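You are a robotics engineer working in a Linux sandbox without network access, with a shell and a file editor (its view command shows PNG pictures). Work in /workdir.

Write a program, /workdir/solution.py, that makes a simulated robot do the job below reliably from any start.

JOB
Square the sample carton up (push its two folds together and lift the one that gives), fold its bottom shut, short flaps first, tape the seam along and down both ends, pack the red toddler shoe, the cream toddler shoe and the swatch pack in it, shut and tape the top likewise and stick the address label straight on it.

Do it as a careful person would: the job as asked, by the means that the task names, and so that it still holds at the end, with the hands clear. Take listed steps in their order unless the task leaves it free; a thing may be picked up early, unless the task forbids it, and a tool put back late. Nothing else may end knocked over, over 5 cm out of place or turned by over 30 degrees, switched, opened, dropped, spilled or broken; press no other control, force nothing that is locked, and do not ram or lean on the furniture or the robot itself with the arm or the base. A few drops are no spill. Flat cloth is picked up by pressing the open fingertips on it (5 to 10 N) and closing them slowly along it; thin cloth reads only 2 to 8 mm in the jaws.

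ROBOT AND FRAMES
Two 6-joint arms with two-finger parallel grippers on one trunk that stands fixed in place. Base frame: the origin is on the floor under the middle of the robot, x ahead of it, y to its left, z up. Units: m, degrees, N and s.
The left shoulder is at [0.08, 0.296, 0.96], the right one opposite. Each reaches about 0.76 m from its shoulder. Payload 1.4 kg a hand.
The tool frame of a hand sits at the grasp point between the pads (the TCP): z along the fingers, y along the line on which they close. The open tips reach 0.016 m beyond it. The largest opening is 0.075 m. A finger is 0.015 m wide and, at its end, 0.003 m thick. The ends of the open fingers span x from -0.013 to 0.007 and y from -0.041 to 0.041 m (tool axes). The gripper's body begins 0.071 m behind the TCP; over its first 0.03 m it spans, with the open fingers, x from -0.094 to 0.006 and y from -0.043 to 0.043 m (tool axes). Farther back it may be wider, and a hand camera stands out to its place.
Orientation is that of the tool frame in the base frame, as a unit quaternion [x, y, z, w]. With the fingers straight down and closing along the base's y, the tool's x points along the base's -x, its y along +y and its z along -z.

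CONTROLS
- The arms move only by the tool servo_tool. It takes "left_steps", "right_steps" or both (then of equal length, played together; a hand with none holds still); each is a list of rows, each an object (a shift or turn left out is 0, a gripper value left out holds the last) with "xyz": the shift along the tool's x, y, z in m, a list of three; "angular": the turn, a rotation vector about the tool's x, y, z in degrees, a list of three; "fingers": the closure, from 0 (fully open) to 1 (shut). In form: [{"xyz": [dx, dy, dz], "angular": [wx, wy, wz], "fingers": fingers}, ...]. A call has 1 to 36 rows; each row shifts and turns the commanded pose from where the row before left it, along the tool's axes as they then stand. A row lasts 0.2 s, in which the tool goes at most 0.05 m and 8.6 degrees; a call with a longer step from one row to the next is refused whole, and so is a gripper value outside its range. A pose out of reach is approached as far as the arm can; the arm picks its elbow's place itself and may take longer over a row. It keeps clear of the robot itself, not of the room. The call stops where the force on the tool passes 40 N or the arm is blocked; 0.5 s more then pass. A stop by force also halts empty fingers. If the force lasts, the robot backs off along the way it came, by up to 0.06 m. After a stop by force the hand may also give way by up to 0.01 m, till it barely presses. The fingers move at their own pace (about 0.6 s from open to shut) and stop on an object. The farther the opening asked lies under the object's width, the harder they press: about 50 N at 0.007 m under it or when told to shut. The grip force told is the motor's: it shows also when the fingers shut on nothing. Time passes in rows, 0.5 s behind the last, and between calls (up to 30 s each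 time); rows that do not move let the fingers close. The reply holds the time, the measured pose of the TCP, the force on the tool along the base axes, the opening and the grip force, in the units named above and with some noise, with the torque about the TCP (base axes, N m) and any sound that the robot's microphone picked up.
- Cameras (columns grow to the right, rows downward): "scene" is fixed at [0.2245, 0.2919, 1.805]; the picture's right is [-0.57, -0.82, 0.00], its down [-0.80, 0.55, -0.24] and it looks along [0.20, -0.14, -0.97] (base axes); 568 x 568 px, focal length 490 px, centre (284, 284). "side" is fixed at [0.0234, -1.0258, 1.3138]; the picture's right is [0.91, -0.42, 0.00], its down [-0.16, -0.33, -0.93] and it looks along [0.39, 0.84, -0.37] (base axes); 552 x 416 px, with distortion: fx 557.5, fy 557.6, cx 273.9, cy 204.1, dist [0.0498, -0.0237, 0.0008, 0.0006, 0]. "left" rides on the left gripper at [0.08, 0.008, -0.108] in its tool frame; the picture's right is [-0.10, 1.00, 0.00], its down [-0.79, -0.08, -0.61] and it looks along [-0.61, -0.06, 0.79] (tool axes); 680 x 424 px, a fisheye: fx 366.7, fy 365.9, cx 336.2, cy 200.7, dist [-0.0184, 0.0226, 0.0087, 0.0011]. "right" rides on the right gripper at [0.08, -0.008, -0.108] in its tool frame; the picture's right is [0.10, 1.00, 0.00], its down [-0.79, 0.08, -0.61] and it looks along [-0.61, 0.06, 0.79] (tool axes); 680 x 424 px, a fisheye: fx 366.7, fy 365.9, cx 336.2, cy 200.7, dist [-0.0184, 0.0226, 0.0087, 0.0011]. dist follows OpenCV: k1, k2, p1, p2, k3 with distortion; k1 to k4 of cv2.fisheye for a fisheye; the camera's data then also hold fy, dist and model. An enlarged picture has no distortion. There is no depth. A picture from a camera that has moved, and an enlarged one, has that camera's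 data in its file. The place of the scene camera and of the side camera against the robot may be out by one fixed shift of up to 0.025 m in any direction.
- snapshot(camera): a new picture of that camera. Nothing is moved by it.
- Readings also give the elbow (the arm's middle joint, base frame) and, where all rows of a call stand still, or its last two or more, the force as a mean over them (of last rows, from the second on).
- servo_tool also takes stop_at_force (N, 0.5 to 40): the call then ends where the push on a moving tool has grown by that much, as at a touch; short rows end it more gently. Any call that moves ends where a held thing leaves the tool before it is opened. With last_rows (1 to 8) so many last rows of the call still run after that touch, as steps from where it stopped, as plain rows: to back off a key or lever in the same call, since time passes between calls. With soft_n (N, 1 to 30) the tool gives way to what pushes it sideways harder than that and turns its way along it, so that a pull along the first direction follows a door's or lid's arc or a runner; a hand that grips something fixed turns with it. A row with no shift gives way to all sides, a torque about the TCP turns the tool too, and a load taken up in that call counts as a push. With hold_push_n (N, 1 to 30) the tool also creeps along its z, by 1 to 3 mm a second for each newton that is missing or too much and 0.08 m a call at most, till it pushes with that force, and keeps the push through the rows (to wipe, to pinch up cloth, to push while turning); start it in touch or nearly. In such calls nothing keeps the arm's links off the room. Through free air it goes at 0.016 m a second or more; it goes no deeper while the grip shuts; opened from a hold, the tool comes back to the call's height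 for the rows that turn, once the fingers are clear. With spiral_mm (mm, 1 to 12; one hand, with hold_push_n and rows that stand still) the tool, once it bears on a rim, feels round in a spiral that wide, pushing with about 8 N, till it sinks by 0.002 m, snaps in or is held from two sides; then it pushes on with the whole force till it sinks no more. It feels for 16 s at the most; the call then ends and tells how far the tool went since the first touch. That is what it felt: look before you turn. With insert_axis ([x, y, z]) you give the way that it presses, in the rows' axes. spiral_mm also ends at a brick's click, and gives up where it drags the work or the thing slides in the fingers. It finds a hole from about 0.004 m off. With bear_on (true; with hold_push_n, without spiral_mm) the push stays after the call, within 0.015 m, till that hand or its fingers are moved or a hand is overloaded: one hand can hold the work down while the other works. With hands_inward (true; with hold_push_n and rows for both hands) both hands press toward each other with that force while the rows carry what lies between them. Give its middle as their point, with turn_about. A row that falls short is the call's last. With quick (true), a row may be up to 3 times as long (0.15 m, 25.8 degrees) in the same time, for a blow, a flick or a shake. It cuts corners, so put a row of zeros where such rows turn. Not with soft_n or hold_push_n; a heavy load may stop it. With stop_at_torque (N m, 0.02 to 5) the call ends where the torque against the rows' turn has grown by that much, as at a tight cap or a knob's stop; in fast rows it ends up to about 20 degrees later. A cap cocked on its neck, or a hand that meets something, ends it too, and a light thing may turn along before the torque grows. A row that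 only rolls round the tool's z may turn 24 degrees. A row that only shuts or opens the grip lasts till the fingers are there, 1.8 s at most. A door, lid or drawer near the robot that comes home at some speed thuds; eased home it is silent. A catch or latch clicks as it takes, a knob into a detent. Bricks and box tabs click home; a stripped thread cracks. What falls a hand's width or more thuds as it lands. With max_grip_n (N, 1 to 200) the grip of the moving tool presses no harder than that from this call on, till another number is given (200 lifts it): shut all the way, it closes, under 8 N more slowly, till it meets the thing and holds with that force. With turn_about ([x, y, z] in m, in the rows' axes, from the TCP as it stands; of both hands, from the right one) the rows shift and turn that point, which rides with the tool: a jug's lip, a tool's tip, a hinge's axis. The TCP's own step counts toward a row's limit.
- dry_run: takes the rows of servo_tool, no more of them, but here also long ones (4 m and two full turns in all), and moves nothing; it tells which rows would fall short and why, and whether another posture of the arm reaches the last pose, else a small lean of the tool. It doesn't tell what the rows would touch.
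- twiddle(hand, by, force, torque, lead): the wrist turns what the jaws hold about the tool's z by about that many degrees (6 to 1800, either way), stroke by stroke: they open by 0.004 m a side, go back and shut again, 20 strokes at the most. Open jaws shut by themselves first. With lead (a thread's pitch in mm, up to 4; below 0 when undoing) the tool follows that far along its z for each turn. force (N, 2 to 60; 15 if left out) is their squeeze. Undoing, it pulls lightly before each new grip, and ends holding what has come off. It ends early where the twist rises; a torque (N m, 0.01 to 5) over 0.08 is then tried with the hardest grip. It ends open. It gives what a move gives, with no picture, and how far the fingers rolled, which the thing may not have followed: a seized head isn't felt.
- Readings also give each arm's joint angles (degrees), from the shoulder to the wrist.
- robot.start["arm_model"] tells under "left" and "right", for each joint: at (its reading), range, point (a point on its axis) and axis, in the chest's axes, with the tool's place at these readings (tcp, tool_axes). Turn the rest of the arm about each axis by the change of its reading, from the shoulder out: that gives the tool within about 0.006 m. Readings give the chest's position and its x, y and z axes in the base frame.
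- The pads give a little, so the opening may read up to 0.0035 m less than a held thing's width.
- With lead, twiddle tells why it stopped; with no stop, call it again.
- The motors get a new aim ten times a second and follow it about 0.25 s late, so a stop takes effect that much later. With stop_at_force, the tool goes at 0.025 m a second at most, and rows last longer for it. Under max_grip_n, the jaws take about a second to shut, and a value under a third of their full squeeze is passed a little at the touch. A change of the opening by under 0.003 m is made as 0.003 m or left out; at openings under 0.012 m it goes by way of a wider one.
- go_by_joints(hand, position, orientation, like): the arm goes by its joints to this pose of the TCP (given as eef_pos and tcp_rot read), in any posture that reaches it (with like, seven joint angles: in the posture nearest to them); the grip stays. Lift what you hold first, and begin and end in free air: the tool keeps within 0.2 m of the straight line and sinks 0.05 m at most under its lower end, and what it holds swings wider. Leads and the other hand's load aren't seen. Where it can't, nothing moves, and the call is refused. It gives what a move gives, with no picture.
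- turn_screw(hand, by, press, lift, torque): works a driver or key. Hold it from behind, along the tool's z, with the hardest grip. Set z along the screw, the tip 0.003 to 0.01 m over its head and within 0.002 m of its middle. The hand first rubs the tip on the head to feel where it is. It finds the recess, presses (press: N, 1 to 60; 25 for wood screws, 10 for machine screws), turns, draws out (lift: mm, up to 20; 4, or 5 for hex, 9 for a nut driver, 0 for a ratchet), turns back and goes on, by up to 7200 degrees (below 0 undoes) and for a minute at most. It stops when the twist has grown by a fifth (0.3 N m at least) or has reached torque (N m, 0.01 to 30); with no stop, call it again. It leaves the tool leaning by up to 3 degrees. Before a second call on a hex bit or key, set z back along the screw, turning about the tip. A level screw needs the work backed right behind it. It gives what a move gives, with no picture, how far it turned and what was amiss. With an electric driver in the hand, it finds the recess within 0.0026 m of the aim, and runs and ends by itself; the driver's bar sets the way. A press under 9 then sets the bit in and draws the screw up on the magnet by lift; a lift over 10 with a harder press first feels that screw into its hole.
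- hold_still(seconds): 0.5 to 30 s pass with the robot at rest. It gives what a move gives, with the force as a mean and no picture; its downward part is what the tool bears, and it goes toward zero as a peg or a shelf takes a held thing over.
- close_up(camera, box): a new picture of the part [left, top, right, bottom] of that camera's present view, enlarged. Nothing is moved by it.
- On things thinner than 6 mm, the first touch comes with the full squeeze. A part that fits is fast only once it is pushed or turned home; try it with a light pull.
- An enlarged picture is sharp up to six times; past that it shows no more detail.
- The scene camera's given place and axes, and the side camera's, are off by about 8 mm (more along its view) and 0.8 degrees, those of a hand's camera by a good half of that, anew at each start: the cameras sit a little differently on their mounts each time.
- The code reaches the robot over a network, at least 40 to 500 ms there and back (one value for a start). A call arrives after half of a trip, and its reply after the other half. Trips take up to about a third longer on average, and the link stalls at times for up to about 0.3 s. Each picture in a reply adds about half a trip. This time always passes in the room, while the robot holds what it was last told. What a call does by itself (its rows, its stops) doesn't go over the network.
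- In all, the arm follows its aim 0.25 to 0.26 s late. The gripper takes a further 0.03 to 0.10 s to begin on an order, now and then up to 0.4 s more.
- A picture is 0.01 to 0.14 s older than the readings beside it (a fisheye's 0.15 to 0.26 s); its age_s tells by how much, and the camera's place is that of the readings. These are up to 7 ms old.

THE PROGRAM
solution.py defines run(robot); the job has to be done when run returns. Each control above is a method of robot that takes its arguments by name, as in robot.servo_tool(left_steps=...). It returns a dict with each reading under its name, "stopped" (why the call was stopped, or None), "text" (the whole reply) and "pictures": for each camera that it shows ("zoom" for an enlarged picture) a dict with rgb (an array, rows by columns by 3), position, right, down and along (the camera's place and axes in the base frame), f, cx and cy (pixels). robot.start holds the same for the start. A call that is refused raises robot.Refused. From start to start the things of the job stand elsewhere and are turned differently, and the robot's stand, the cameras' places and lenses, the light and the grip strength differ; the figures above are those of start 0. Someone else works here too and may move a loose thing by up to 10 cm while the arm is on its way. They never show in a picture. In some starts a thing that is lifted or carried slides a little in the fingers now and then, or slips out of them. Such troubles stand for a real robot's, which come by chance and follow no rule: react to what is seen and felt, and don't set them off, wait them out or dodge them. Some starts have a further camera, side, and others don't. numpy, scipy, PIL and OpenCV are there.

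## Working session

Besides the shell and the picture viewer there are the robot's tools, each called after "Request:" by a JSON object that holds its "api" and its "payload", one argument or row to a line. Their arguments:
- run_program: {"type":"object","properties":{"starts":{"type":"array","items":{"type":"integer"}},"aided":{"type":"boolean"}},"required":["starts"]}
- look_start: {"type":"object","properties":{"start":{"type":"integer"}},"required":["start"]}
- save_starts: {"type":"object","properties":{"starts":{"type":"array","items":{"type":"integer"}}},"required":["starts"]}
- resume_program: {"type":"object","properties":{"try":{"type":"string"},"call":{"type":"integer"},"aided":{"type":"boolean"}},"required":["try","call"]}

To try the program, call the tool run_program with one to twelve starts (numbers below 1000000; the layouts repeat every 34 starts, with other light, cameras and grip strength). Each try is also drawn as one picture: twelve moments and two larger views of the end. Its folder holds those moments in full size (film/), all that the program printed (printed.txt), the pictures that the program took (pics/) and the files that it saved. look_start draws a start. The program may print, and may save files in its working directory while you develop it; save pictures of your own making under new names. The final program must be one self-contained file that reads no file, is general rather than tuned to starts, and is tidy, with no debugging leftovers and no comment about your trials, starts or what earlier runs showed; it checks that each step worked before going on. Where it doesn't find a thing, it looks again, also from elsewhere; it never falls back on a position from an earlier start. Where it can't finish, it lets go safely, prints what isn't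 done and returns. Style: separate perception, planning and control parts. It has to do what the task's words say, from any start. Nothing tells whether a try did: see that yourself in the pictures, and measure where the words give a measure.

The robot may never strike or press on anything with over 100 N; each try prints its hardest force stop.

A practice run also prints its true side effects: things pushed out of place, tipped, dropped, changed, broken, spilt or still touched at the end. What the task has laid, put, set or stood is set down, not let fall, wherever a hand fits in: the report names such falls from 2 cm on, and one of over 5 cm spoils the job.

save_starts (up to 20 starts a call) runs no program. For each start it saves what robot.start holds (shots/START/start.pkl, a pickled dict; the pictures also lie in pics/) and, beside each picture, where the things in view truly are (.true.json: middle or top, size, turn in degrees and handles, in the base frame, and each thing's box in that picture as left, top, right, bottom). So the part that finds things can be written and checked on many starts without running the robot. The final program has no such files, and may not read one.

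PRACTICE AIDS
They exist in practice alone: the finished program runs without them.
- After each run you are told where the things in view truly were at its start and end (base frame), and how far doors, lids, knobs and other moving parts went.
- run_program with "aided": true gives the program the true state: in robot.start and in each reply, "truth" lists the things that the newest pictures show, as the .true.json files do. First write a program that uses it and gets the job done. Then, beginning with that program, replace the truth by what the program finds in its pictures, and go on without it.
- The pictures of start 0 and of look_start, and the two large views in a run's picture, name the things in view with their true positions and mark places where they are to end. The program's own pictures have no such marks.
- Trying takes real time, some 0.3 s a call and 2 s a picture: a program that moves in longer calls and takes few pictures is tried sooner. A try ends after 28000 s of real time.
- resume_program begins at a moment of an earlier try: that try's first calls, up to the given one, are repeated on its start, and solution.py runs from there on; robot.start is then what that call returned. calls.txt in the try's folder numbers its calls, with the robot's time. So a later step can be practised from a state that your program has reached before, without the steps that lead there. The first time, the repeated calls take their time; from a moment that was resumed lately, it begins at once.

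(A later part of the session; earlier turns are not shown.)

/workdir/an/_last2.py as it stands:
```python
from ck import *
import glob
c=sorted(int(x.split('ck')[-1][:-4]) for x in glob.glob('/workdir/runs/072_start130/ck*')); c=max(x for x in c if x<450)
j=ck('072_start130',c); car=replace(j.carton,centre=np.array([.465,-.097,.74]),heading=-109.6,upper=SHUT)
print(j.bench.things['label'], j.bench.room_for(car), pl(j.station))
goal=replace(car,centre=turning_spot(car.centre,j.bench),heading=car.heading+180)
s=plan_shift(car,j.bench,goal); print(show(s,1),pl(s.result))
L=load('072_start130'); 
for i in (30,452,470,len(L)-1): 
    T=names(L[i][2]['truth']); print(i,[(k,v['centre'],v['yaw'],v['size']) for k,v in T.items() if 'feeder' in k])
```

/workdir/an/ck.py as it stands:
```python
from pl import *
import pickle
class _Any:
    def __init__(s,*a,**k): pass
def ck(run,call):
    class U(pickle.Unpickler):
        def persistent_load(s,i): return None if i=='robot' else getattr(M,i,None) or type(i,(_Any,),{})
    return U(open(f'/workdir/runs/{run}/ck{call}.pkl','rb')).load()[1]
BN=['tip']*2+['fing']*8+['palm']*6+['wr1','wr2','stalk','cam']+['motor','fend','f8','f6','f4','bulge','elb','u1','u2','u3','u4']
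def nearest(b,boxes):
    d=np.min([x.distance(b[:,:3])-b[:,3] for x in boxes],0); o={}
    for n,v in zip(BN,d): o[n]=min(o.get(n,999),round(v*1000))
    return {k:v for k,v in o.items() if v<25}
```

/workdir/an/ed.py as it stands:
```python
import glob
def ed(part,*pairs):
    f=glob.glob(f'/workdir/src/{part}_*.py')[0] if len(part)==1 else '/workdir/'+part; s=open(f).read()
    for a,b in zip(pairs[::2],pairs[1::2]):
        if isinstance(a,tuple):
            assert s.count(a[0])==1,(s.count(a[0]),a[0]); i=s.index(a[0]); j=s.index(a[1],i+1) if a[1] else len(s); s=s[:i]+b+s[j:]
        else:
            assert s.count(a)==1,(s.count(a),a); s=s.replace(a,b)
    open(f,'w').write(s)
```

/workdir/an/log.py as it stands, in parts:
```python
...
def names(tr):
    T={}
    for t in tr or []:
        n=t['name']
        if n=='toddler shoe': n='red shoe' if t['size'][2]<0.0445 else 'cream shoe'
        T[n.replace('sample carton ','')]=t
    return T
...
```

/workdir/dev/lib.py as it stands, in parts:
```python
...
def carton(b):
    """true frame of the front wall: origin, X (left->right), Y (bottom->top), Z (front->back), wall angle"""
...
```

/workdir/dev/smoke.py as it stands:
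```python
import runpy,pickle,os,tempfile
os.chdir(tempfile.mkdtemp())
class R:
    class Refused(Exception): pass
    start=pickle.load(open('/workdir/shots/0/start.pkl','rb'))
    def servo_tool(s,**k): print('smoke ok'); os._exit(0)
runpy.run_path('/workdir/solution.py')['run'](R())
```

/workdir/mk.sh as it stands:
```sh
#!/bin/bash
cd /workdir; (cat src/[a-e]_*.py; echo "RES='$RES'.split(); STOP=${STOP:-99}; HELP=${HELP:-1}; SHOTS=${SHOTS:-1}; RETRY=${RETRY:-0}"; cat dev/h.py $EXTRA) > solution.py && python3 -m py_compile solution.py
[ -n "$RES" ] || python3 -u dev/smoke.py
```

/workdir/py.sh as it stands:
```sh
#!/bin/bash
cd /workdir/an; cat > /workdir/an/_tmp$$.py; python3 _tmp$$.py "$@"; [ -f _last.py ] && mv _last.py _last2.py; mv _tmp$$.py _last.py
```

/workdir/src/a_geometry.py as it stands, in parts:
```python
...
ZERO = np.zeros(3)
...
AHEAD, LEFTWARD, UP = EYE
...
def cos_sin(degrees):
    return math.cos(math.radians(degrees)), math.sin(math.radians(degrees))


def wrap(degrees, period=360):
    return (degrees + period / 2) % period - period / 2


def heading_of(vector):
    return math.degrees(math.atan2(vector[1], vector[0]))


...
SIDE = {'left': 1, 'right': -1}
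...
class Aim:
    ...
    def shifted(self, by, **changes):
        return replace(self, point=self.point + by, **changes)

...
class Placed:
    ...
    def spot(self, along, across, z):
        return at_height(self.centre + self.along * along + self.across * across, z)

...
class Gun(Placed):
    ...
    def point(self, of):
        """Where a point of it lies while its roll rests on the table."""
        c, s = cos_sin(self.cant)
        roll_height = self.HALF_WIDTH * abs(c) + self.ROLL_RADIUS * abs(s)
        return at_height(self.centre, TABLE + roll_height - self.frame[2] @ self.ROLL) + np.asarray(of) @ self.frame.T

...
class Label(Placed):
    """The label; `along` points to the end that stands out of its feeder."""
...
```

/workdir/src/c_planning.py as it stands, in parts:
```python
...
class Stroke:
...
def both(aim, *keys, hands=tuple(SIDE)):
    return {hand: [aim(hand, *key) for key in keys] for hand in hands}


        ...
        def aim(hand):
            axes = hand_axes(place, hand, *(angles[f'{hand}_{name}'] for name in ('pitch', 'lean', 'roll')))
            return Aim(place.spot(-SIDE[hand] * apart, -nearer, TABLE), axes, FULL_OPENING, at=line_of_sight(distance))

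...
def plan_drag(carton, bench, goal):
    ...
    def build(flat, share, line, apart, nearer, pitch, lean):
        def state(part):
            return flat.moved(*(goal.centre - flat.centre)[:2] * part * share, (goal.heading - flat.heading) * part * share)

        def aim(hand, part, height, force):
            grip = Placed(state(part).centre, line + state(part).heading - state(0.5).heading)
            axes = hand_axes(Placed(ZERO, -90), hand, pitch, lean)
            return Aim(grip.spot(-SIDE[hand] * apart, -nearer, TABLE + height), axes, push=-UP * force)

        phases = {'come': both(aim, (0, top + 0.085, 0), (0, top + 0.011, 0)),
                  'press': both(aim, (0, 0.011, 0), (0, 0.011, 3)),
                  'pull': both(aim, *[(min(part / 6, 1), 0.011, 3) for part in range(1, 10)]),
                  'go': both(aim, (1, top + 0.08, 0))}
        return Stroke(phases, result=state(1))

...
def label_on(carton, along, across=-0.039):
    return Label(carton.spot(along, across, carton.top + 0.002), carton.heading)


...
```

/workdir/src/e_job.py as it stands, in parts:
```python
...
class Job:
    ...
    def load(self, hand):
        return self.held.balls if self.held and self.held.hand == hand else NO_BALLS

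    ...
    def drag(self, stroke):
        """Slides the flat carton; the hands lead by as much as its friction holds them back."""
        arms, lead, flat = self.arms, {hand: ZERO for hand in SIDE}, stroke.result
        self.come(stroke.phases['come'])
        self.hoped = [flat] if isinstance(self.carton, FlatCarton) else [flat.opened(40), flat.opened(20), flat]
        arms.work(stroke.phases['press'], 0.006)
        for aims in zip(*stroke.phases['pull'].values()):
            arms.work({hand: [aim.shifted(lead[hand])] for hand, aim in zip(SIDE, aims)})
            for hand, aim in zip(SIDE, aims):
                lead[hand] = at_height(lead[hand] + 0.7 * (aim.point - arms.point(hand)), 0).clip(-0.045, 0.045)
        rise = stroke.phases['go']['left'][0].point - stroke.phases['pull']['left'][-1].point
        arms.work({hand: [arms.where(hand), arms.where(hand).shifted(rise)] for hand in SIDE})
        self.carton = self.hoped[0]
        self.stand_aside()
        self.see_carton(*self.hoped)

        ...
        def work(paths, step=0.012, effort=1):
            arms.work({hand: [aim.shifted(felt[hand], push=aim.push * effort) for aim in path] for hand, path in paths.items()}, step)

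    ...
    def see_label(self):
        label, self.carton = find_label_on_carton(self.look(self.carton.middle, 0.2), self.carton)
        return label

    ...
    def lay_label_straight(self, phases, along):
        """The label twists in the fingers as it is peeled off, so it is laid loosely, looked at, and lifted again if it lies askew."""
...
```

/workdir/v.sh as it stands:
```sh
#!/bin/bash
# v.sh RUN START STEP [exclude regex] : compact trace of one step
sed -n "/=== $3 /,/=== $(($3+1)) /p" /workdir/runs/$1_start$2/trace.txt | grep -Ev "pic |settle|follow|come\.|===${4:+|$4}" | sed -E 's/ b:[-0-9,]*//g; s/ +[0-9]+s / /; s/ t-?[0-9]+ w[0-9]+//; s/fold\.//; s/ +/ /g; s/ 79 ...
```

```bash
cd /workdir && ./py.sh <<'E'
from ed import ed
ed('c',"""                  'press': both(aim, (0, 0.011, 0), (0, 0.011, 3)),
                  'pull': both(aim, *[(min(part / 6, 1), 0.011, 3) for part in range(1, 10)]),
""","""                  'pull': both(aim, *[(0, height, 3) for height in np.arange(0.011, top, 0.013)[::-1]],
                               *[(min(part / 6, 1), 0.011, 3) for part in range(1, 10)]),
""")
ed('e',"""        \"\"\"Slides the flat carton; the hands lead by as much as its friction holds them back.\"\"\"
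        arms, lead, flat = self.arms, {hand: ZERO for hand in SIDE}, stroke.result
""","""        \"\"\"Slides the flat carton; the hands lead by as much as its friction holds them back.\"\"\"
        def led(hand, aim):
            \"\"\"No hand is sent much lower than it has got, for the carton may lie on something.\"\"\"
            return aim.shifted(lead[hand] + UP * max(arms.point(hand)[2] - 0.015 - aim.point[2], 0))

        arms, lead, flat = self.arms, {hand: ZERO for hand in SIDE}, stroke.result
""",
"""        arms.work(stroke.phases['press'], 0.006)
        for aims in zip(*stroke.phases['pull'].values()):
            arms.work({hand: [aim.shifted(lead[hand])] for hand, aim in zip(SIDE, aims)})
""","""        for aims in zip(*stroke.phases['pull'].values()):
            arms.work({hand: [led(hand, aim)] for hand, aim in zip(SIDE, aims)}, 0.007)
""")
E
RES="072_start132 249" STOP=9 HELP=0 SHOTS=0 RETRY=1 ./mk.sh
```

```text
(no output)
```

Request:
{"api": "resume_program", "payload": {
  "try": "072_start132",
  "call": 249,
  "aided": true
}}

```text
start 132: the program ran to its end; ended at 808 s after 56 calls; force stops 0; side effects: none; picture: runs/074_start132/film.png
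truly, at the start (base frame, m): sample carton middle [0.451, -0.054, 0.742], turned -100.0 degrees; toddler shoe middle [0.351, 0.468, 0.762], turned 89.0 degrees; sample carton inside top [0.407, -0.047, 0.828], turned -100.0 degrees; toddler shoe middle [0.613, 0.461, 0.763], turned -174.0 degrees; swatch pack middle [0.645, 0.339, 0.752], turned 78.0 degrees; address label middle [0.349, -0.441, 0.815], turned -104.0 degrees; label feeder middle [0.374, -0.447, 0.777], turned -104.0 degrees; sample carton right bottom flap middle [0.326, -0.241, 0.745], turned to -0.0 degrees (shut 90.0, open 0.0); sample carton right wall middle [0.415, -0.256, 0.745], turned to 2.0 degrees (shut 90.0, open 0.0); sample carton back bottom flap middle [0.329, -0.205, 0.752], turned to 0.0 degrees (shut 90.0, open 0.0); red tape gun middle [0.485, 0.17, 0.769], turned 7.0 degrees; sample carton back wall middle [0.421, -0.222, 0.752], turned to 178.0 degrees (shut 90.0, open 0.0); sample carton back top flap middle [0.514, -0.238, 0.752], turned to 0.0 degrees (shut 90.0, open 0.0); sample carton left bottom flap middle [0.368, -0.004, 0.749], turned to 0.0 degrees (shut 90.0, open 0.0); sample carton front bottom flap middle [0.358, -0.038, 0.742], turned to 0.0 degrees (shut 90.0, open 0.0); sample carton left wall middle [0.457, -0.02, 0.749], turned to 2.0 degrees (shut 90.0, open 0.0)
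truly, at the end (base frame, m): sample carton middle [0.297, -0.106, 0.792], turned 90.0 degrees; toddler shoe middle [0.351, 0.468, 0.762], turned 89.0 degrees; sample carton inside top [0.384, -0.106, 0.748], turned 90.0 degrees; toddler shoe middle [0.613, 0.461, 0.763], turned -174.0 degrees; swatch pack middle [0.387, -0.187, 0.761], turned -84.0 degrees; address label middle [0.349, -0.441, 0.815], turned -104.0 degrees; label feeder middle [0.374, -0.447, 0.777], turned -104.0 degrees; sample carton left top flap middle [0.383, -0.23, 0.882], turned to -0.0 degrees (shut 90.0, open 0.0); sample carton left wall middle [0.383, -0.23, 0.792], turned to 91.1 degrees (shut 90.0, open 0.0); sample carton front top flap middle [0.298, -0.106, 0.886], turned to 1.1 degrees (shut 90.0, open 0.0); cream jar middle [0.342, -0.806, 0.763], turned -89.0 degrees
truly, parts that move: sample carton right bottom flap turns from 90 (shut) to 0 (open) degrees: -0 at the start, -0 to 158.4 on the way, 93 at the end; sample carton right wall turns from 90 (shut) to 0 (open) degrees: 2 at the start, 2 to 135 on the way, 91.1 at the end; sample carton back bottom flap turns from 90 (shut) to 0 (open) degrees: 0 at the start, -3.8 to 90.7 on the way, 90.4 at the end; sample carton back wall turns from 90 (shut) to 0 (open) degrees: 178 at the start, 45 to 178 on the way, 88.9 at the end; sample carton back top flap turns from 90 (shut) to 0 (open) degrees: 0 at the start, -6 to 2 on the way, -0.6 at the end; sample carton left bottom flap turns from 90 (shut) to 0 (open) degrees: 0 at the start, 0 to 164.3 on the way, 91.1 at the end; sample carton front bottom flap turns from 90 (shut) to 0 (open) degrees: 0 at the start, 0 to 90.6 on the way, 90.4 at the end; sample carton left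 wall turns from 90 (shut) to 0 (open) degrees: 2 at the start, 2 to 135 on the way, 91.1 at the end
Trying again: the fingers missed the swatch pack.
done 807.8
```

```bash
cd /workdir && for s in 124 125 126 127 128 129 130 133; do echo -n "$s: "; grep 'label over' runs/072_start$s/trace.txt | sed -E 's/.*label over (\[[^]]*\]) (z[-0-9]*) t[0-9]* dh ([^ ]*) true dh ([^ ]*).*/\1 \3(\4)/' | tr '\n' ';'; echo; done; W=140 ./v.sh 072 133 11 | tail -14;  W=110 ./v.sh 072 133 12 | tail; W=110 ./v.sh 072 133 13 | head -60
```

```text
124: [-10 -34] 4.2(4.5);[-16 -36] 1.0(0.5);[-14 -34] -5.1(-4.5);[-14 -35] -4.8(-4.6);
125: [9 -38] 2.3(0.3);[-7 -45] -0.0(-1.7);[-6 -45] -2.8(-2.7);[-6 -45] -2.7(-2.7);
126: [250 168] None(-56.8);[2 -20] 2.4(1.3);[1 -32] -0.3(-0.7);[1 -31] -0.9(-0.7);[2 -31] -0.7(-0.7);
127: [0 -35] 0.8(1.3);[1 -33] -1.5(-1.6);[0 -33] -1.7(-1.6);
128: [1 -40] 0.1(1.3);[-2 -31] -0.2(1.3);[1 -32] 0.8(1.7);[1 -32] 1.1(1.7);
129: [11 -41] 2.2(3.6);[1 -46] 0.1(1.6);[3 -43] -3.7(-3.4);[3 -43] -3.7(-3.4);
130: [6 -47] -2.9(-5.2);[-22 -45] None(-3.9);[27 -47] -1.5(-1.1);[27 -47] -1.5(-1.1);
133: [-1 -38] 4.0(0.6);[-32 -38] 0.9(-2.1);[-29 -41] -2.6(-2.4);[-29 -41] -2.7(-2.4);
370 grip left 0.000 -> 0.0350 ('cream shoe', True, 'in tool', '[14 -6 -4]', 'at', '[684 395 763]', -162.0, 0)
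372 lift.pack.LIFT l[5 1 22] c[397 -42] h-68 t:0,-,1,- H[13 -3 -2] y-161 t2 
 BG [304. 18.] [0.87 0.87 0.85]
378 pack l[0 -1 1] c[397 -42] h-69 t:0,0,1,0 H[18 5 -7] y107 t19 
379 pack l[-3 4 -11] H[18 5 -5] y108 t18 
380 pack l[2 -2 -1] H[17 6 -6] y107 t20 
381 pack l[2 0 0] t:-,0,1,0 H[17 6 -6] y107 t20 
382 pack l[-1 -2 -1] H[18 6 -5] y108 t20 
383 pack l[-1 0 -10] c[397 -43] h-68 H[19 6 -5] y108 t16 
384 pack.SET l[1 -2 -13] H[20 6 -5] y109 t12 
385 grip left 0.051 -> 0.0504 ('cream shoe', True, 'in tool', '[20 7 -3]', 'at', '[380 -80 782]', 109.0, 10)
386 pack.GO l[0 1 13] t:0,0,1,0 
 SEE carton 0.8s NONE 
 SEE carton 0.1s [393 -48] -69.3 
 PLAN strain 0.74
394 push_flaps.WORK l[9 -13 3]f4 r[-3 8 -6]f4 c[397 -43] h-68 t:114,104,1,0 
396 EASE l[-1 0 1] r[0 3 -2] t:69,63,1,0 
397 GO l[0 0 -1] r[-1 2 -8] 
 SEE carton 0.9s NONE 
 SEE carton 0.1s [393 -48] -69.5 
 PLAN strain 0.74
403 push_flaps.straddle l[2 -5 7] r[0 3 2] c[397 -43] h-68 t:104,93,1,0 
404 push_flaps.straddle l[0 -8 7]f4 r[-2 2 6]f4 c[388 -44] h-69 t:102,100,56,0 
405 push_flaps.straddle l[2 -7 9]f8 r[-1 1 1] c[385 -46] h-70 t:102,87,56,-1 
 SEE carton 0.2s [381 -50] -71.3 err [-4 -4] -0.3 
410 push_flaps.TAKE OVER r[-7 -2 4]f8 t:101,87,57,-1 
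411 push_flaps.YIELD l[-1 1 -4] c[368 -51] h-70 t:87,86,44,-1 
412 push_flaps.PRESS r[-14 -1 5]f18 t:90,90,90,-1 
415 push_flaps.FOLD l[1 0 1]f7 r[-13 -1 6]f18 t:90,90,90,90 
417 EASE l[-5 2 -3] r[-2 2 -2] c[357 -56] h-70 t:87,87,52,43 
418 GO l[0 2 0] r[1 0 -2] t:87,87,52,42 
 SEE carton 0.9s NONE 
 SEE carton 0.1s [353 -60] -71.4 
!! Trying again: a long flap stands up again.
423 draw_back.let_go l[1 1 1] r[-2 1 3] t:-,87,-,- 
 SEE carton 0.2s [353 -60] -71.3 
 SEE carton 0.1s [353 -59] -71.4 
 PLAN strain 0.00
430 push_flaps.PRESS r[2 6 7]f18 t:90,90,90,42 
433 push_flaps.FOLD l[8 -3 1]f7 r[1 6 5]f18 t:90,90,90,90 
435 EASE l[0 2 1] r[-2 5 1] t:87,87,52,52 
436 GO l[-1 2 -1] r[0 1 -1] 
 SEE carton 0.8s NONE 
 SEE carton 0.1s [353 -60] -71.3 
```

```bash
cd /workdir && ./py.sh <<'E'
from ck import *
import re
for s in (124,125,126,127,128,129,130,133):
    run='072_start%d'%s; L=load(run); t=open('/workdir/runs/%s/trace.txt'%run).read().split('=== 15')[1].split('=== 16')[0]
    a=int(re.findall(r'(\d+) +\d+s \S*TOUCH',t)[-1]); b=int(re.findall(r'(\d+) +\d+s \S*UNPIN',t)[-1]); tags=dict(re.findall(r'(\d+) +\d+s \S*\.([A-Z]+)',t))
    R=Rotation.from_quat(L[a][2]['right_tcp_rot']).as_matrix(); out=[]
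    for i in range(a-1,b+1):
        k=names(L[i][2]['truth']).get('address label')
        if k: out.append('%s:%d'%(tags.get(str(i),''),k['yaw'])); y=k['yaw']
    print(s,'skew',round(wrap(heading_of(-R[:,2])-y+90)),'yz',R[2,1].round(2),'xz',R[2,0].round(2),*out)
E
```

```text
124 skew 22 yz 0.8 xz -0.06 :-22 TOUCH:-23 :-24 :-24 :-24 :-24 PIN:-24 :-27 GO:-27 UNPIN:-27
125 skew 10 yz 0.88 xz -0.06 :-24 TOUCH:-23 :-23 :-23 :-23 PIN:-23 :-25 GO:-25 UNPIN:-25
126 skew 11 yz 0.9 xz -0.06 :-27 TOUCH:-27 :-26 :-26 :-26 PIN:-26 :-27 GO:-27 UNPIN:-27
127 skew 17 yz 0.84 xz -0.01 :-34 TOUCH:-33 :-33 :-34 :-34 PIN:-34 :-37 GO:-37 UNPIN:-37
128 skew 9 yz 0.86 xz 0.04 :-23 TOUCH:-24 :-23 :-23 :-23 :-23 :-23 PIN:-23 :-23 GO:-23 UNPIN:-23
129 skew 25 yz 0.88 xz 0.02 :-26 TOUCH:-26 :-26 :-26 :-26 :-26 :-27 PIN:-27 :-31 GO:-31 UNPIN:-31
130 skew -1 yz 0.87 xz 0.07 :-21 TOUCH:-21 :-21 :-21 :-21 :-21 :-21 PIN:-21 :-21 GO:-17 UNPIN:-17
133 skew 0 yz 0.88 xz -0.04 :-28 TOUCH:-28 :-28 :-28 :-28 PIN:-28 :-28 GO:-28 UNPIN:-28
```

```bash
cd /workdir && ./py.sh <<'E'
from ed import ed
ed('c',"""def label_on(carton, along, across=-0.039):
    return Label(carton.spot(along, across, carton.top + 0.002), carton.heading)""","""def label_on(carton, along, across=-0.039, turned=0.0):
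    return Label(carton.spot(along, across, carton.top + 0.002), carton.heading + turned)""",
"""lays it along the near flap; the left one pins it there.\"\"\"
""","""lays it along the near flap; the left one pins it there.
    A label that is pinched askew twists as it is let go. The result tells where to lay it on a carton so that it ends straight.\"\"\"
""",
"""        laid = label_on(carton, along)
        pin =""","""        lay = partial(label_on, along=along, turned=4 * cos_sin(2 * skew)[1])
        laid = lay(carton)
        pin =""",
"6, result=along)","6, result=lay)")
ed('e',"def lay_label_straight(self, phases, along):","def lay_label_straight(self, phases, lay):",
"self.see_label(), label_on(self.carton, along)","self.see_label(), lay(self.carton)")
E
for s in 124 126; do W=150 ./v.sh 072 $s 11 | head -12; done
```

```text
 SEE cream shoe [513 446] 161.8 err [-3 0] 0.8 
 PLAN strain 0.21
366 grasp.GRASP l[2 1 -2] t:-,-,-,- 
368 grip left 0.000 -> 0.0053 ('cream shoe', True, 'in tool', '[17 -22 0]', 'at', '[510 417 764]', 165.0, 4)
370 grip left 0.075 -> 0.0749 ('cream shoe', True, 'in tool', '[16 -37 1]', 'at', '[511 407 763]', 158.0, 0)
371 release l[-2 0 5] t:0,-,-,- 
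!! Trying again: the fingers missed the cream shoe.
372 draw_back.let_go l[0 -1 -2] r[1 0 0] t:-,-,-,- 
 SEE carton 0.1s [378 -106] -89.4 
 SEE cream shoe [508 407] 158.3 err [-3 0] 0.3 
 PLAN strain 0.15
380 grasp.GRASP l[-1 -1 0] t:0,-,-,- 
 SEE cream shoe [345 510] 324.3 err [0 6] -0.7 
 PLAN strain 0.15
371 grasp.GRASP l[-1 0 1] t:1,-,-,- 
372 grip left 0.000 -> 0.0000 ('cream shoe', True, 'in tool', '[86 72 -20]', 'at', '[363 410 763]', -39.0, 0)
374 grip left 0.075 -> 0.0750 ('cream shoe', True, 'in tool', '[86 72 -20]', 'at', '[363 410 763]', -39.0, 0)
375 release l[-1 2 -2] 
!! Trying again: the fingers missed the cream shoe.
376 draw_back.let_go l[1 1 -1] r[0 0 0] 
 SEE carton 0.2s [443 16] -60.9 
 SEE cream shoe [362 417] 320.6 err [-1 7] -0.4 
 PLAN strain 0.13
386 grasp.GRASP l[2 2 2] c[447 10] h-60 t:1,-,1,- 
```

```bash
cd /workdir && cp -r src bak/src_c18a && (cd an; python3 fake.py 1 21 28) && HELP=0 SHOTS=0 RETRY=1 ./mk.sh
```

```text
1 cpu 35 calls 349 t 1219 15: [high lab 1.10]
21 cpu 37 calls 350 t 1217 14: [room 22 -9]
28 cpu 73 calls 350 t 1239 15: [strain 1.1] [high lab 1.06]
smoke ok
```

Request:
{"api": "run_program", "payload": {
  "starts": [135,136,137,138,139,140,141,142,143,144,145,146],
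  "aided": true
}}

```text
start 135: the program ran to its end; ended at 925 s after 329 calls; force stops 0; side effects: none; picture: runs/075_start135/film.png
truly, at the start (base frame, m): toddler shoe middle [0.411, 0.279, 0.762], turned -3.0 degrees; sample carton inside top [0.409, -0.027, 0.828], turned -95.0 degrees; toddler shoe middle [0.394, 0.431, 0.763], turned 3.0 degrees; swatch pack middle [0.647, 0.357, 0.752], turned 126.0 degrees; address label middle [0.384, -0.416, 0.815], turned -95.0 degrees; label feeder middle [0.41, -0.418, 0.777], turned -95.0 degrees; red tape gun middle [0.484, 0.156, 0.769], turned 5.0 degrees; sample carton left bottom flap middle [0.367, 0.012, 0.749], turned to 0.0 degrees (shut 90.0, open 0.0); sample carton right bottom flap middle [0.345, -0.227, 0.745], turned to -0.0 degrees (shut 90.0, open 0.0); sample carton front bottom flap middle [0.36, -0.022, 0.742], turned to 0.0 degrees (shut 90.0, open 0.0); sample carton left wall middle [0.456, 0.004, 0.749], turned to 2.0 degrees (shut 90.0, open 0.0); sample carton back bottom flap middle [0.345, -0.192, 0.752], turned to 0.0 degrees (shut 90.0, open 0.0); sample carton back wall middle [0.438, -0.2, 0.752], turned to 178.0 degrees (shut 90.0, open 0.0); sample carton left top flap middle [0.546, -0.004, 0.749], turned to 0.0 degrees (shut 90.0, open 0.0); sample carton back top flap middle [0.532, -0.208, 0.752], turned to 0.0 degrees (shut 90.0, open 0.0); sample carton front top flap middle [0.547, -0.039, 0.742], turned to 0.0 degrees (shut 90.0, open 0.0)
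truly, at the end (base frame, m): sample carton middle [0.312, -0.088, 0.792], turned 89.0 degrees; toddler shoe middle [0.411, 0.279, 0.762], turned -3.0 degrees; sample carton inside top [0.399, -0.089, 0.748], turned 89.0 degrees; toddler shoe middle [0.394, 0.431, 0.763], turned 3.0 degrees; swatch pack middle [0.71, 0.445, 0.752], turned 107.0 degrees; address label middle [0.384, -0.416, 0.815], turned -95.0 degrees; red tape gun middle [0.493, 0.151, 0.769], turned 5.0 degrees; cream jar middle [0.252, -0.801, 0.763], turned -95.0 degrees
truly, parts that move: sample carton left bottom flap turns from 90 (shut) to 0 (open) degrees: 0 at the start, 0 to 148.3 on the way, 94 at the end; sample carton right bottom flap turns from 90 (shut) to 0 (open) degrees: -0 at the start, -0 to 165.3 on the way, 97.8 at the end; sample carton front bottom flap turns from 90 (shut) to 0 (open) degrees: 0 at the start, 0 to 90.5 on the way, 90.4 at the end; sample carton left wall turns from 90 (shut) to 0 (open) degrees: 2 at the start, 2 to 135 on the way, 88.9 at the end; sample carton back bottom flap turns from 90 (shut) to 0 (open) degrees: 0 at the start, -6.3 to 90.7 on the way, 90.6 at the end; sample carton back wall turns from 90 (shut) to 0 (open) degrees: 178 at the start, 45 to 178 on the way, 91.1 at the end; sample carton left top flap turns from 90 (shut) to 0 (open) degrees: 0 at the start, 0 to 0 on the way, 0 at the end; sample carton back top flap turns from 90 (shut) to 0 (open) degrees: 0 at the start, -1.7 to 1.2 on the way, -0.6 at the end
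Trying again: the fingers do not get round the swatch pack.
Trying again: the fingers missed the swatch pack.
Trying again: the fingers do not get round the swatch pack.
Trying again: the fingers do not get round the swatch pack.
Trying again: the fingers missed the swatch pack.
FAILED 8 pack the swatch pack GivenUp(Missed('the fingers missed the swatch pack'))

start 136: the program ran to its end; ended at 2165 s after 821 calls; force stops 0; side effects: none; picture: runs/075_start136/film.png
truly, at the start (base frame, m): toddler shoe middle [0.398, 0.37, 0.762], turned 8.0 degrees; sample carton inside top [0.455, 0.069, 0.828], turned -84.0 degrees; toddler shoe middle [0.404, 0.509, 0.763], turned 98.0 degrees; swatch pack middle [0.49, 0.474, 0.752], turned -108.0 degrees; address label middle [0.504, -0.318, 0.815], turned -84.0 degrees; label feeder middle [0.53, -0.316, 0.777], turned -84.0 degrees; sample carton right bottom flap middle [0.43, -0.14, 0.745], turned to -0.0 degrees (shut 90.0, open 0.0); sample carton back bottom flap middle [0.423, -0.105, 0.752], turned to 0.0 degrees (shut 90.0, open 0.0); sample carton right wall middle [0.52, -0.131, 0.745], turned to 2.0 degrees (shut 90.0, open 0.0); sample carton back wall middle [0.516, -0.096, 0.752], turned to 178.0 degrees (shut 90.0, open 0.0); cream jar middle [0.448, -0.721, 0.763], turned -84.0 degrees
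truly, at the end (base frame, m): sample carton middle [0.41, -0.005, 0.792], turned 75.0 degrees; toddler shoe middle [0.47, 0.019, 0.768], turned 70.0 degrees; sample carton inside top [0.494, -0.028, 0.748], turned 75.0 degrees; toddler shoe middle [0.53, -0.003, 0.768], turned -108.0 degrees; swatch pack middle [0.477, -0.105, 0.76], turned 75.0 degrees; address label middle [0.455, -0.017, 0.845], turned -15.0 degrees; cream jar middle [0.448, -0.721, 0.763], turned -84.0 degrees
truly, parts that move: sample carton right bottom flap turns from 90 (shut) to 0 (open) degrees: -0 at the start, -0 to 159.4 on the way, 89.7 at the end; sample carton back bottom flap turns from 90 (shut) to 0 (open) degrees: 0 at the start, -7 to 90.9 on the way, 90 at the end; sample carton right wall turns from 90 (shut) to 0 (open) degrees: 2 at the start, 2 to 135 on the way, 89.4 at the end; sample carton back wall turns from 90 (shut) to 0 (open) degrees: 178 at the start, 45 to 178 on the way, 90.6 at the end; sample carton left bottom flap turns from 90 (shut) to 0 (open) degrees: 0 at the start, 0 to 162.3 on the way, 89.7 at the end; sample carton front bottom flap turns from 90 (shut) to 0 (open) degrees: 0 at the start, 0 to 90.8 on the way, 90 at the end; sample carton left wall turns from 90 (shut) to 0 (open) degrees: 2 at the start, 2 to 135 on the way, 89.4 at the end; sample carton left top flap turns from 90 (shut) to 0 (open) degrees: 0 at the start, 0 to 112.3 on the way, 89.9 at the end
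Trying again: the tape does not cover the seam.
Trying again: the tape does not cover the seam.
Trying again: the roller has left the carton.
Trying again: what the fingers held has left them.
Trying again: the tape does not cover the seam.
Trying again: the roller has left the carton.
done 2164.7

start 137: the program ran to its end; ended at 1434 s after 526 calls; force stops 0; side effects: none; picture: runs/075_start137/film.png
truly, at the start (base frame, m): toddler shoe middle [0.366, 0.262, 0.762], turned -2.0 degrees; sample carton inside top [0.425, -0.1, 0.828], turned -112.0 degrees; toddler shoe middle [0.345, 0.365, 0.763], turned 159.0 degrees; swatch pack middle [0.547, 0.306, 0.752], turned -155.0 degrees; address label middle [0.267, -0.503, 0.815], turned -83.0 degrees; red tape gun middle [0.432, 0.109, 0.769], turned 4.0 degrees; sample carton back bottom flap middle [0.316, -0.239, 0.752], turned to 0.0 degrees (shut 90.0, open 0.0); sample carton right bottom flap middle [0.306, -0.273, 0.745], turned to -0.0 degrees (shut 90.0, open 0.0); sample carton front bottom flap middle [0.379, -0.082, 0.742], turned to 0.0 degrees (shut 90.0, open 0.0); sample carton left bottom flap middle [0.396, -0.051, 0.749], turned to 0.0 degrees (shut 90.0, open 0.0); sample carton back wall middle [0.403, -0.274, 0.752], turned to 178.0 degrees (shut 90.0, open 0.0); sample carton left wall middle [0.479, -0.084, 0.749], turned to 2.0 degrees (shut 90.0, open 0.0); sample carton back top flap middle [0.49, -0.309, 0.752], turned to 0.0 degrees (shut 90.0, open 0.0); sample carton right top flap middle [0.473, -0.341, 0.745], turned to -0.0 degrees (shut 90.0, open 0.0); sample carton front top flap middle [0.553, -0.152, 0.742], turned to 0.0 degrees (shut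 90.0, open 0.0); sample carton left top flap middle [0.563, -0.118, 0.749], turned to 0.0 degrees (shut 90.0, open 0.0)
truly, at the end (base frame, m): sample carton middle [0.315, -0.119, 0.792], turned 56.0 degrees; toddler shoe middle [0.377, -0.116, 0.768], turned 51.0 degrees; sample carton inside top [0.387, -0.168, 0.748], turned 56.0 degrees; toddler shoe middle [0.432, -0.158, 0.768], turned -124.0 degrees; swatch pack middle [0.349, -0.229, 0.76], turned 55.0 degrees; address label middle [0.352, -0.141, 0.845], turned -28.0 degrees; label feeder middle [0.293, -0.5, 0.777], turned -83.0 degrees; sample carton left wall middle [0.32, -0.267, 0.792], turned to 88.4 degrees (shut 90.0, open 0.0); sample carton left top flap middle [0.343, -0.231, 0.839], turned to 89.9 degrees (shut 90.0, open 0.0); cream jar middle [0.191, -0.845, 0.763], turned -96.0 degrees; sample carton left bottom flap middle [0.343, -0.231, 0.745], turned to 89.7 degrees (shut 90.0, open 0.0); sample carton front top flap middle [0.351, -0.144, 0.843], turned to 90.0 degrees (shut 90.0, open 0.0)
truly, parts that move: sample carton back bottom flap turns from 90 (shut) to 0 (open) degrees: 0 at the start, -5.6 to 90.6 on the way, 90 at the end; sample carton right bottom flap turns from 90 (shut) to 0 (open) degrees: -0 at the start, -0 to 163.6 on the way, 89.7 at the end; sample carton front bottom flap turns from 90 (shut) to 0 (open) degrees: 0 at the start, 0 to 90.5 on the way, 90 at the end; sample carton left bottom flap turns from 90 (shut) to 0 (open) degrees: 0 at the start, 0 to 149 on the way, 89.7 at the end; sample carton back wall turns from 90 (shut) to 0 (open) degrees: 178 at the start, 45 to 178 on the way, 91.6 at the end; sample carton left wall turns from 90 (shut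) to 0 (open) degrees: 2 at the start, 2 to 135 on the way, 88.4 at the end; sample carton back top flap turns from 90 (shut) to 0 (open) degrees: 0 at the start, -1.4 to 90.3 on the way, 90.2 at the end; sample carton right top flap turns from 90 (shut) to 0 (open) degrees: -0 at the start, -4.4 to 116 on the way, 89.9 at the end
done 1434.0

start 138: the program ran to its end; ended at 1594 s after 572 calls; force stops 0; side effects: none; picture: runs/075_start138/film.png
truly, at the start (base frame, m): toddler shoe middle [0.448, 0.265, 0.762], turned -1.0 degrees; sample carton inside top [0.406, -0.073, 0.828], turned -89.0 degrees; toddler shoe middle [0.413, 0.405, 0.763], turned 123.0 degrees; swatch pack middle [0.65, 0.284, 0.752], turned -148.0 degrees; address label middle [0.405, -0.438, 0.815], turned -103.0 degrees; sample carton left bottom flap middle [0.361, -0.038, 0.749], turned to 0.0 degrees (shut 90.0, open 0.0); sample carton front bottom flap middle [0.357, -0.073, 0.742], turned to 0.0 degrees (shut 90.0, open 0.0); sample carton left wall middle [0.451, -0.037, 0.749], turned to 2.0 degrees (shut 90.0, open 0.0); sample carton back bottom flap middle [0.359, -0.243, 0.752], turned to 0.0 degrees (shut 90.0, open 0.0); sample carton back wall middle [0.452, -0.242, 0.752], turned to 178.0 degrees (shut 90.0, open 0.0); sample carton right bottom flap middle [0.363, -0.278, 0.745], turned to -0.0 degrees (shut 90.0, open 0.0); sample carton left top flap middle [0.54, -0.037, 0.749], turned to 0.0 degrees (shut 90.0, open 0.0); sample carton front top flap middle [0.545, -0.072, 0.742], turned to 0.0 degrees (shut 90.0, open 0.0); sample carton back top flap middle [0.546, -0.242, 0.752], turned to 0.0 degrees (shut 90.0, open 0.0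); sample carton right top flap middle [0.543, -0.277, 0.745], turned to -0.0 degrees (shut 90.0, open 0.0); red tape gun middle [0.511, 0.14, 0.769], turned 8.0 degrees
truly, at the end (base frame, m): sample carton middle [0.375, -0.097, 0.792], turned 65.0 degrees; toddler shoe middle [0.438, -0.08, 0.768], turned 64.0 degrees; sample carton inside top [0.454, -0.135, 0.748], turned 65.0 degrees; toddler shoe middle [0.498, -0.116, 0.768], turned -118.0 degrees; swatch pack middle [0.42, -0.205, 0.76], turned 65.0 degrees; address label middle [0.423, -0.113, 0.845], turned -23.0 degrees; label feeder middle [0.43, -0.444, 0.777], turned -103.0 degrees; sample carton left wall middle [0.401, -0.245, 0.792], turned to 90.4 degrees (shut 90.0, open 0.0); sample carton left top flap middle [0.42, -0.207, 0.839], turned to 89.9 degrees (shut 90.0, open 0.0); cream jar middle [0.336, -0.829, 0.763], turned -92.0 degrees
truly, parts that move: sample carton left bottom flap turns from 90 (shut) to 0 (open) degrees: 0 at the start, 0 to 154.8 on the way, 89.7 at the end; sample carton front bottom flap turns from 90 (shut) to 0 (open) degrees: 0 at the start, 0 to 90.7 on the way, 90 at the end; sample carton left wall turns from 90 (shut) to 0 (open) degrees: 2 at the start, 2 to 135 on the way, 90.4 at the end; sample carton back bottom flap turns from 90 (shut) to 0 (open) degrees: 0 at the start, -5.9 to 90.6 on the way, 90 at the end; sample carton back wall turns from 90 (shut) to 0 (open) degrees: 178 at the start, 45 to 178 on the way, 89.6 at the end; sample carton right bottom flap turns from 90 (shut) to 0 (open) degrees: -0 at the start, -0 to 163.1 on the way, 89.7 at the end; sample carton left top flap turns from 90 (shut) to 0 (open) degrees: 0 at the start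, -1.7 to 115.4 on the way, 89.9 at the end; sample carton front top flap turns from 90 (shut) to 0 (open) degrees: 0 at the start, 0 to 90.3 on the way, 90 at the end
Trying again: what the fingers held has left them.
done 1593.1

start 139: the program ran to its end; ended at 1509 s after 566 calls; force stops 0; side effects: none; picture: runs/075_start139/film.png
truly, at the start (base frame, m): toddler shoe middle [0.345, 0.248, 0.762], turned -1.0 degrees; sample carton inside top [0.494, -0.042, 0.828], turned -179.0 degrees; toddler shoe middle [0.402, 0.392, 0.763], turned -99.0 degrees; swatch pack middle [0.49, 0.267, 0.752], turned -94.0 degrees; address label middle [0.343, -0.448, 0.815], turned -93.0 degrees; label feeder middle [0.369, -0.45, 0.777], turned -93.0 degrees; red tape gun middle [0.423, 0.127, 0.769], turned 7.0 degrees; sample carton back bottom flap middle [0.324, 0.005, 0.752], turned to 0.0 degrees (shut 90.0, open 0.0); sample carton back wall middle [0.325, -0.088, 0.752], turned to 178.0 degrees (shut 90.0, open 0.0); sample carton front bottom flap middle [0.494, 0.007, 0.742], turned to 0.0 degrees (shut 90.0, open 0.0); sample carton left bottom flap middle [0.529, 0.004, 0.749], turned to 0.0 degrees (shut 90.0, open 0.0); sample carton back top flap middle [0.326, -0.182, 0.752], turned to 0.0 degrees (shut 90.0, open 0.0); sample carton right top flap middle [0.291, -0.179, 0.745], turned to -0.0 degrees (shut 90.0, open 0.0); sample carton left wall middle [0.53, -0.086, 0.749], turned to 2.0 degrees (shut 90.0, open 0.0); sample carton front top flap middle [0.496, -0.18, 0.742], turned to 0.0 degrees (shut 90.0, open 0.0); sample carton left top flap middle [0.531, -0.176, 0.749], turned to 0.0 degrees (shut 90.0, open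 0.0)
truly, at the end (base frame, m): sample carton middle [0.319, -0.12, 0.792], turned 57.0 degrees; toddler shoe middle [0.385, -0.113, 0.768], turned 56.0 degrees; sample carton inside top [0.392, -0.167, 0.748], turned 57.0 degrees; toddler shoe middle [0.446, -0.146, 0.768], turned -123.0 degrees; swatch pack middle [0.35, -0.226, 0.76], turned -120.0 degrees; address label middle [0.358, -0.142, 0.845], turned -33.0 degrees; label feeder middle [0.369, -0.45, 0.777], turned -93.0 degrees; sample carton left wall middle [0.326, -0.269, 0.792], turned to 89.7 degrees (shut 90.0, open 0.0); sample carton left top flap middle [0.349, -0.233, 0.839], turned to 89.9 degrees (shut 90.0, open 0.0); cream jar middle [0.225, -0.838, 0.763], turned -93.0 degrees; sample carton left bottom flap middle [0.349, -0.233, 0.745], turned to 89.7 degrees (shut 90.0, open 0.0)
truly, parts that move: sample carton back bottom flap turns from 90 (shut) to 0 (open) degrees: 0 at the start, -2.9 to 90.8 on the way, 90 at the end; sample carton back wall turns from 90 (shut) to 0 (open) degrees: 178 at the start, 45 to 178 on the way, 90.3 at the end; sample carton front bottom flap turns from 90 (shut) to 0 (open) degrees: 0 at the start, 0 to 90.8 on the way, 90 at the end; sample carton left bottom flap turns from 90 (shut) to 0 (open) degrees: 0 at the start, 0 to 163.4 on the way, 89.7 at the end; sample carton back top flap turns from 90 (shut) to 0 (open) degrees: 0 at the start, -3 to 90.3 on the way, 90.2 at the end; sample carton right top flap turns from 90 (shut) to 0 (open) degrees: -0 at the start, -1.7 to 114.5 on the way, 89.9 at the end; sample carton left wall turns from 90 (shut) to 0 (open) degrees: 2 at the start, 2 to 135 on the way, 89.7 at the end; sample carton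 front top flap turns from 90 (shut) to 0 (open) degrees: 0 at the start, 0 to 90.3 on the way, 89.9 at the end
Trying again: what the fingers held has left them.
done 1508.5

start 140: the program ran to its end; ended at 1576 s after 568 calls; force stops 0; side effects: none; picture: runs/075_start140/film.png
truly, at the start (base frame, m): toddler shoe middle [0.532, 0.359, 0.762], turned -160.0 degrees; sample carton inside top [0.463, 0.017, 0.828], turned -83.0 degrees; toddler shoe middle [0.543, 0.508, 0.763], turned 174.0 degrees; swatch pack middle [0.674, 0.367, 0.752], turned -167.0 degrees; address label middle [0.589, -0.348, 0.815], turned -106.0 degrees; sample carton front bottom flap middle [0.414, 0.011, 0.742], turned to 0.0 degrees (shut 90.0, open 0.0); sample carton left bottom flap middle [0.413, 0.046, 0.749], turned to 0.0 degrees (shut 90.0, open 0.0); sample carton back bottom flap middle [0.435, -0.158, 0.752], turned to 0.0 degrees (shut 90.0, open 0.0); sample carton right bottom flap middle [0.443, -0.192, 0.745], turned to -0.0 degrees (shut 90.0, open 0.0); sample carton left wall middle [0.503, 0.057, 0.749], turned to 2.0 degrees (shut 90.0, open 0.0); sample carton back wall middle [0.528, -0.146, 0.752], turned to 178.0 degrees (shut 90.0, open 0.0); red tape gun middle [0.587, 0.207, 0.769], turned 4.0 degrees; sample carton right wall middle [0.533, -0.181, 0.745], turned to 2.0 degrees (shut 90.0, open 0.0); sample carton left top flap middle [0.592, 0.068, 0.749], turned to 0.0 degrees (shut 90.0, open 0.0); sample carton front top flap middle [0.6, 0.034, 0.742], turned to 0.0 degrees (shut 90.0, open 0.0); sample carton back top flap middle [0.621, -0.135, 0.752], turned to 0.0 degrees (shut 90.0, open 0.0)
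truly, at the end (base frame, m): sample carton middle [0.421, -0.066, 0.792], turned 78.0 degrees; toddler shoe middle [0.481, -0.04, 0.768], turned -106.0 degrees; sample carton inside top [0.506, -0.084, 0.748], turned 78.0 degrees; toddler shoe middle [0.542, -0.056, 0.768], turned -101.0 degrees; swatch pack middle [0.495, -0.155, 0.76], turned 80.0 degrees; address label middle [0.477, -0.05, 0.845], turned -12.0 degrees; cream jar middle [0.403, -0.76, 0.763], turned -92.0 degrees
truly, parts that move: sample carton front bottom flap turns from 90 (shut) to 0 (open) degrees: 0 at the start, -1.5 to 90.7 on the way, 90 at the end; sample carton left bottom flap turns from 90 (shut) to 0 (open) degrees: 0 at the start, 0 to 157.2 on the way, 89.7 at the end; sample carton back bottom flap turns from 90 (shut) to 0 (open) degrees: 0 at the start, -5.1 to 90.8 on the way, 90 at the end; sample carton right bottom flap turns from 90 (shut) to 0 (open) degrees: -0 at the start, -0 to 160.5 on the way, 89.7 at the end; sample carton left wall turns from 90 (shut) to 0 (open) degrees: 2 at the start, 2 to 135 on the way, 89.9 at the end; sample carton back wall turns from 90 (shut) to 0 (open) degrees: 178 at the start, 45 to 178 on the way, 90.1 at the end; sample carton right wall turns from 90 (shut) to 0 (open) degrees: 2 at the start, 2 to 135 on the way, 89.9 at the end; sample carton left top flap turns from 90 (shut) to 0 (open) degrees: 0 at the start, -0.6 to 113.7 on the way, 89.9 at the end
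done 1575.7

start 141: the program ran to its end; ended at 1511 s after 525 calls; force stops 0; side effects: parcel front top is still touched; picture: runs/075_start141/film.png
truly, at the start (base frame, m): toddler shoe middle [0.396, 0.424, 0.762], turned 2.0 degrees; sample carton inside top [0.439, -0.04, 0.828], turned -91.0 degrees; toddler shoe middle [0.384, 0.321, 0.763], turned 11.0 degrees; swatch pack middle [0.578, 0.352, 0.752], turned 60.0 degrees; address label middle [0.439, -0.43, 0.815], turned -91.0 degrees; label feeder middle [0.464, -0.431, 0.777], turned -91.0 degrees; sample carton right bottom flap middle [0.388, -0.244, 0.745], turned to -0.0 degrees (shut 90.0, open 0.0); sample carton back bottom flap middle [0.385, -0.208, 0.752], turned to 0.0 degrees (shut 90.0, open 0.0); sample carton back wall middle [0.479, -0.211, 0.752], turned to 178.0 degrees (shut 90.0, open 0.0)
truly, at the end (base frame, m): sample carton middle [0.52, -0.148, 0.792], turned -110.0 degrees; toddler shoe middle [0.461, -0.161, 0.768], turned -118.0 degrees; sample carton inside top [0.438, -0.118, 0.748], turned -110.0 degrees; toddler shoe middle [0.403, -0.145, 0.769], turned -116.0 degrees; swatch pack middle [0.459, -0.037, 0.76], turned 71.0 degrees; address label middle [0.439, -0.43, 0.815], turned -91.0 degrees; sample carton right top flap middle [0.413, -0.191, 0.839], turned to 90.0 degrees (shut 90.0, open 0.0); sample carton front top flap middle [0.479, -0.133, 0.843], turned to 90.3 degrees (shut 90.0, open 0.0); sample carton left top flap middle [0.465, -0.042, 0.839], turned to 90.0 degrees (shut 90.0, open 0.0); sample carton left wall middle [0.48, -0.002, 0.792], turned to 91.0 degrees (shut 90.0, open 0.0); sample carton right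 wall middle [0.397, -0.231, 0.792], turned to 91.0 degrees (shut 90.0, open 0.0); sample carton right bottom flap middle [0.412, -0.191, 0.745], turned to 89.7 degrees (shut 90.0, open 0.0); sample carton back top flap middle [0.398, -0.1, 0.843], turned to 90.1 degrees (shut 90.0, open 0.0); sample carton left bottom flap middle [0.464, -0.042, 0.745], turned to 89.7 degrees (shut 90.0, open 0.0); sample carton front bottom flap middle [0.479, -0.133, 0.742], turned to 90.0 degrees (shut 90.0, open 0.0); sample carton back bottom flap middle [0.398, -0.1, 0.742], turned to 90.0 degrees (shut 90.0, open 0.0)
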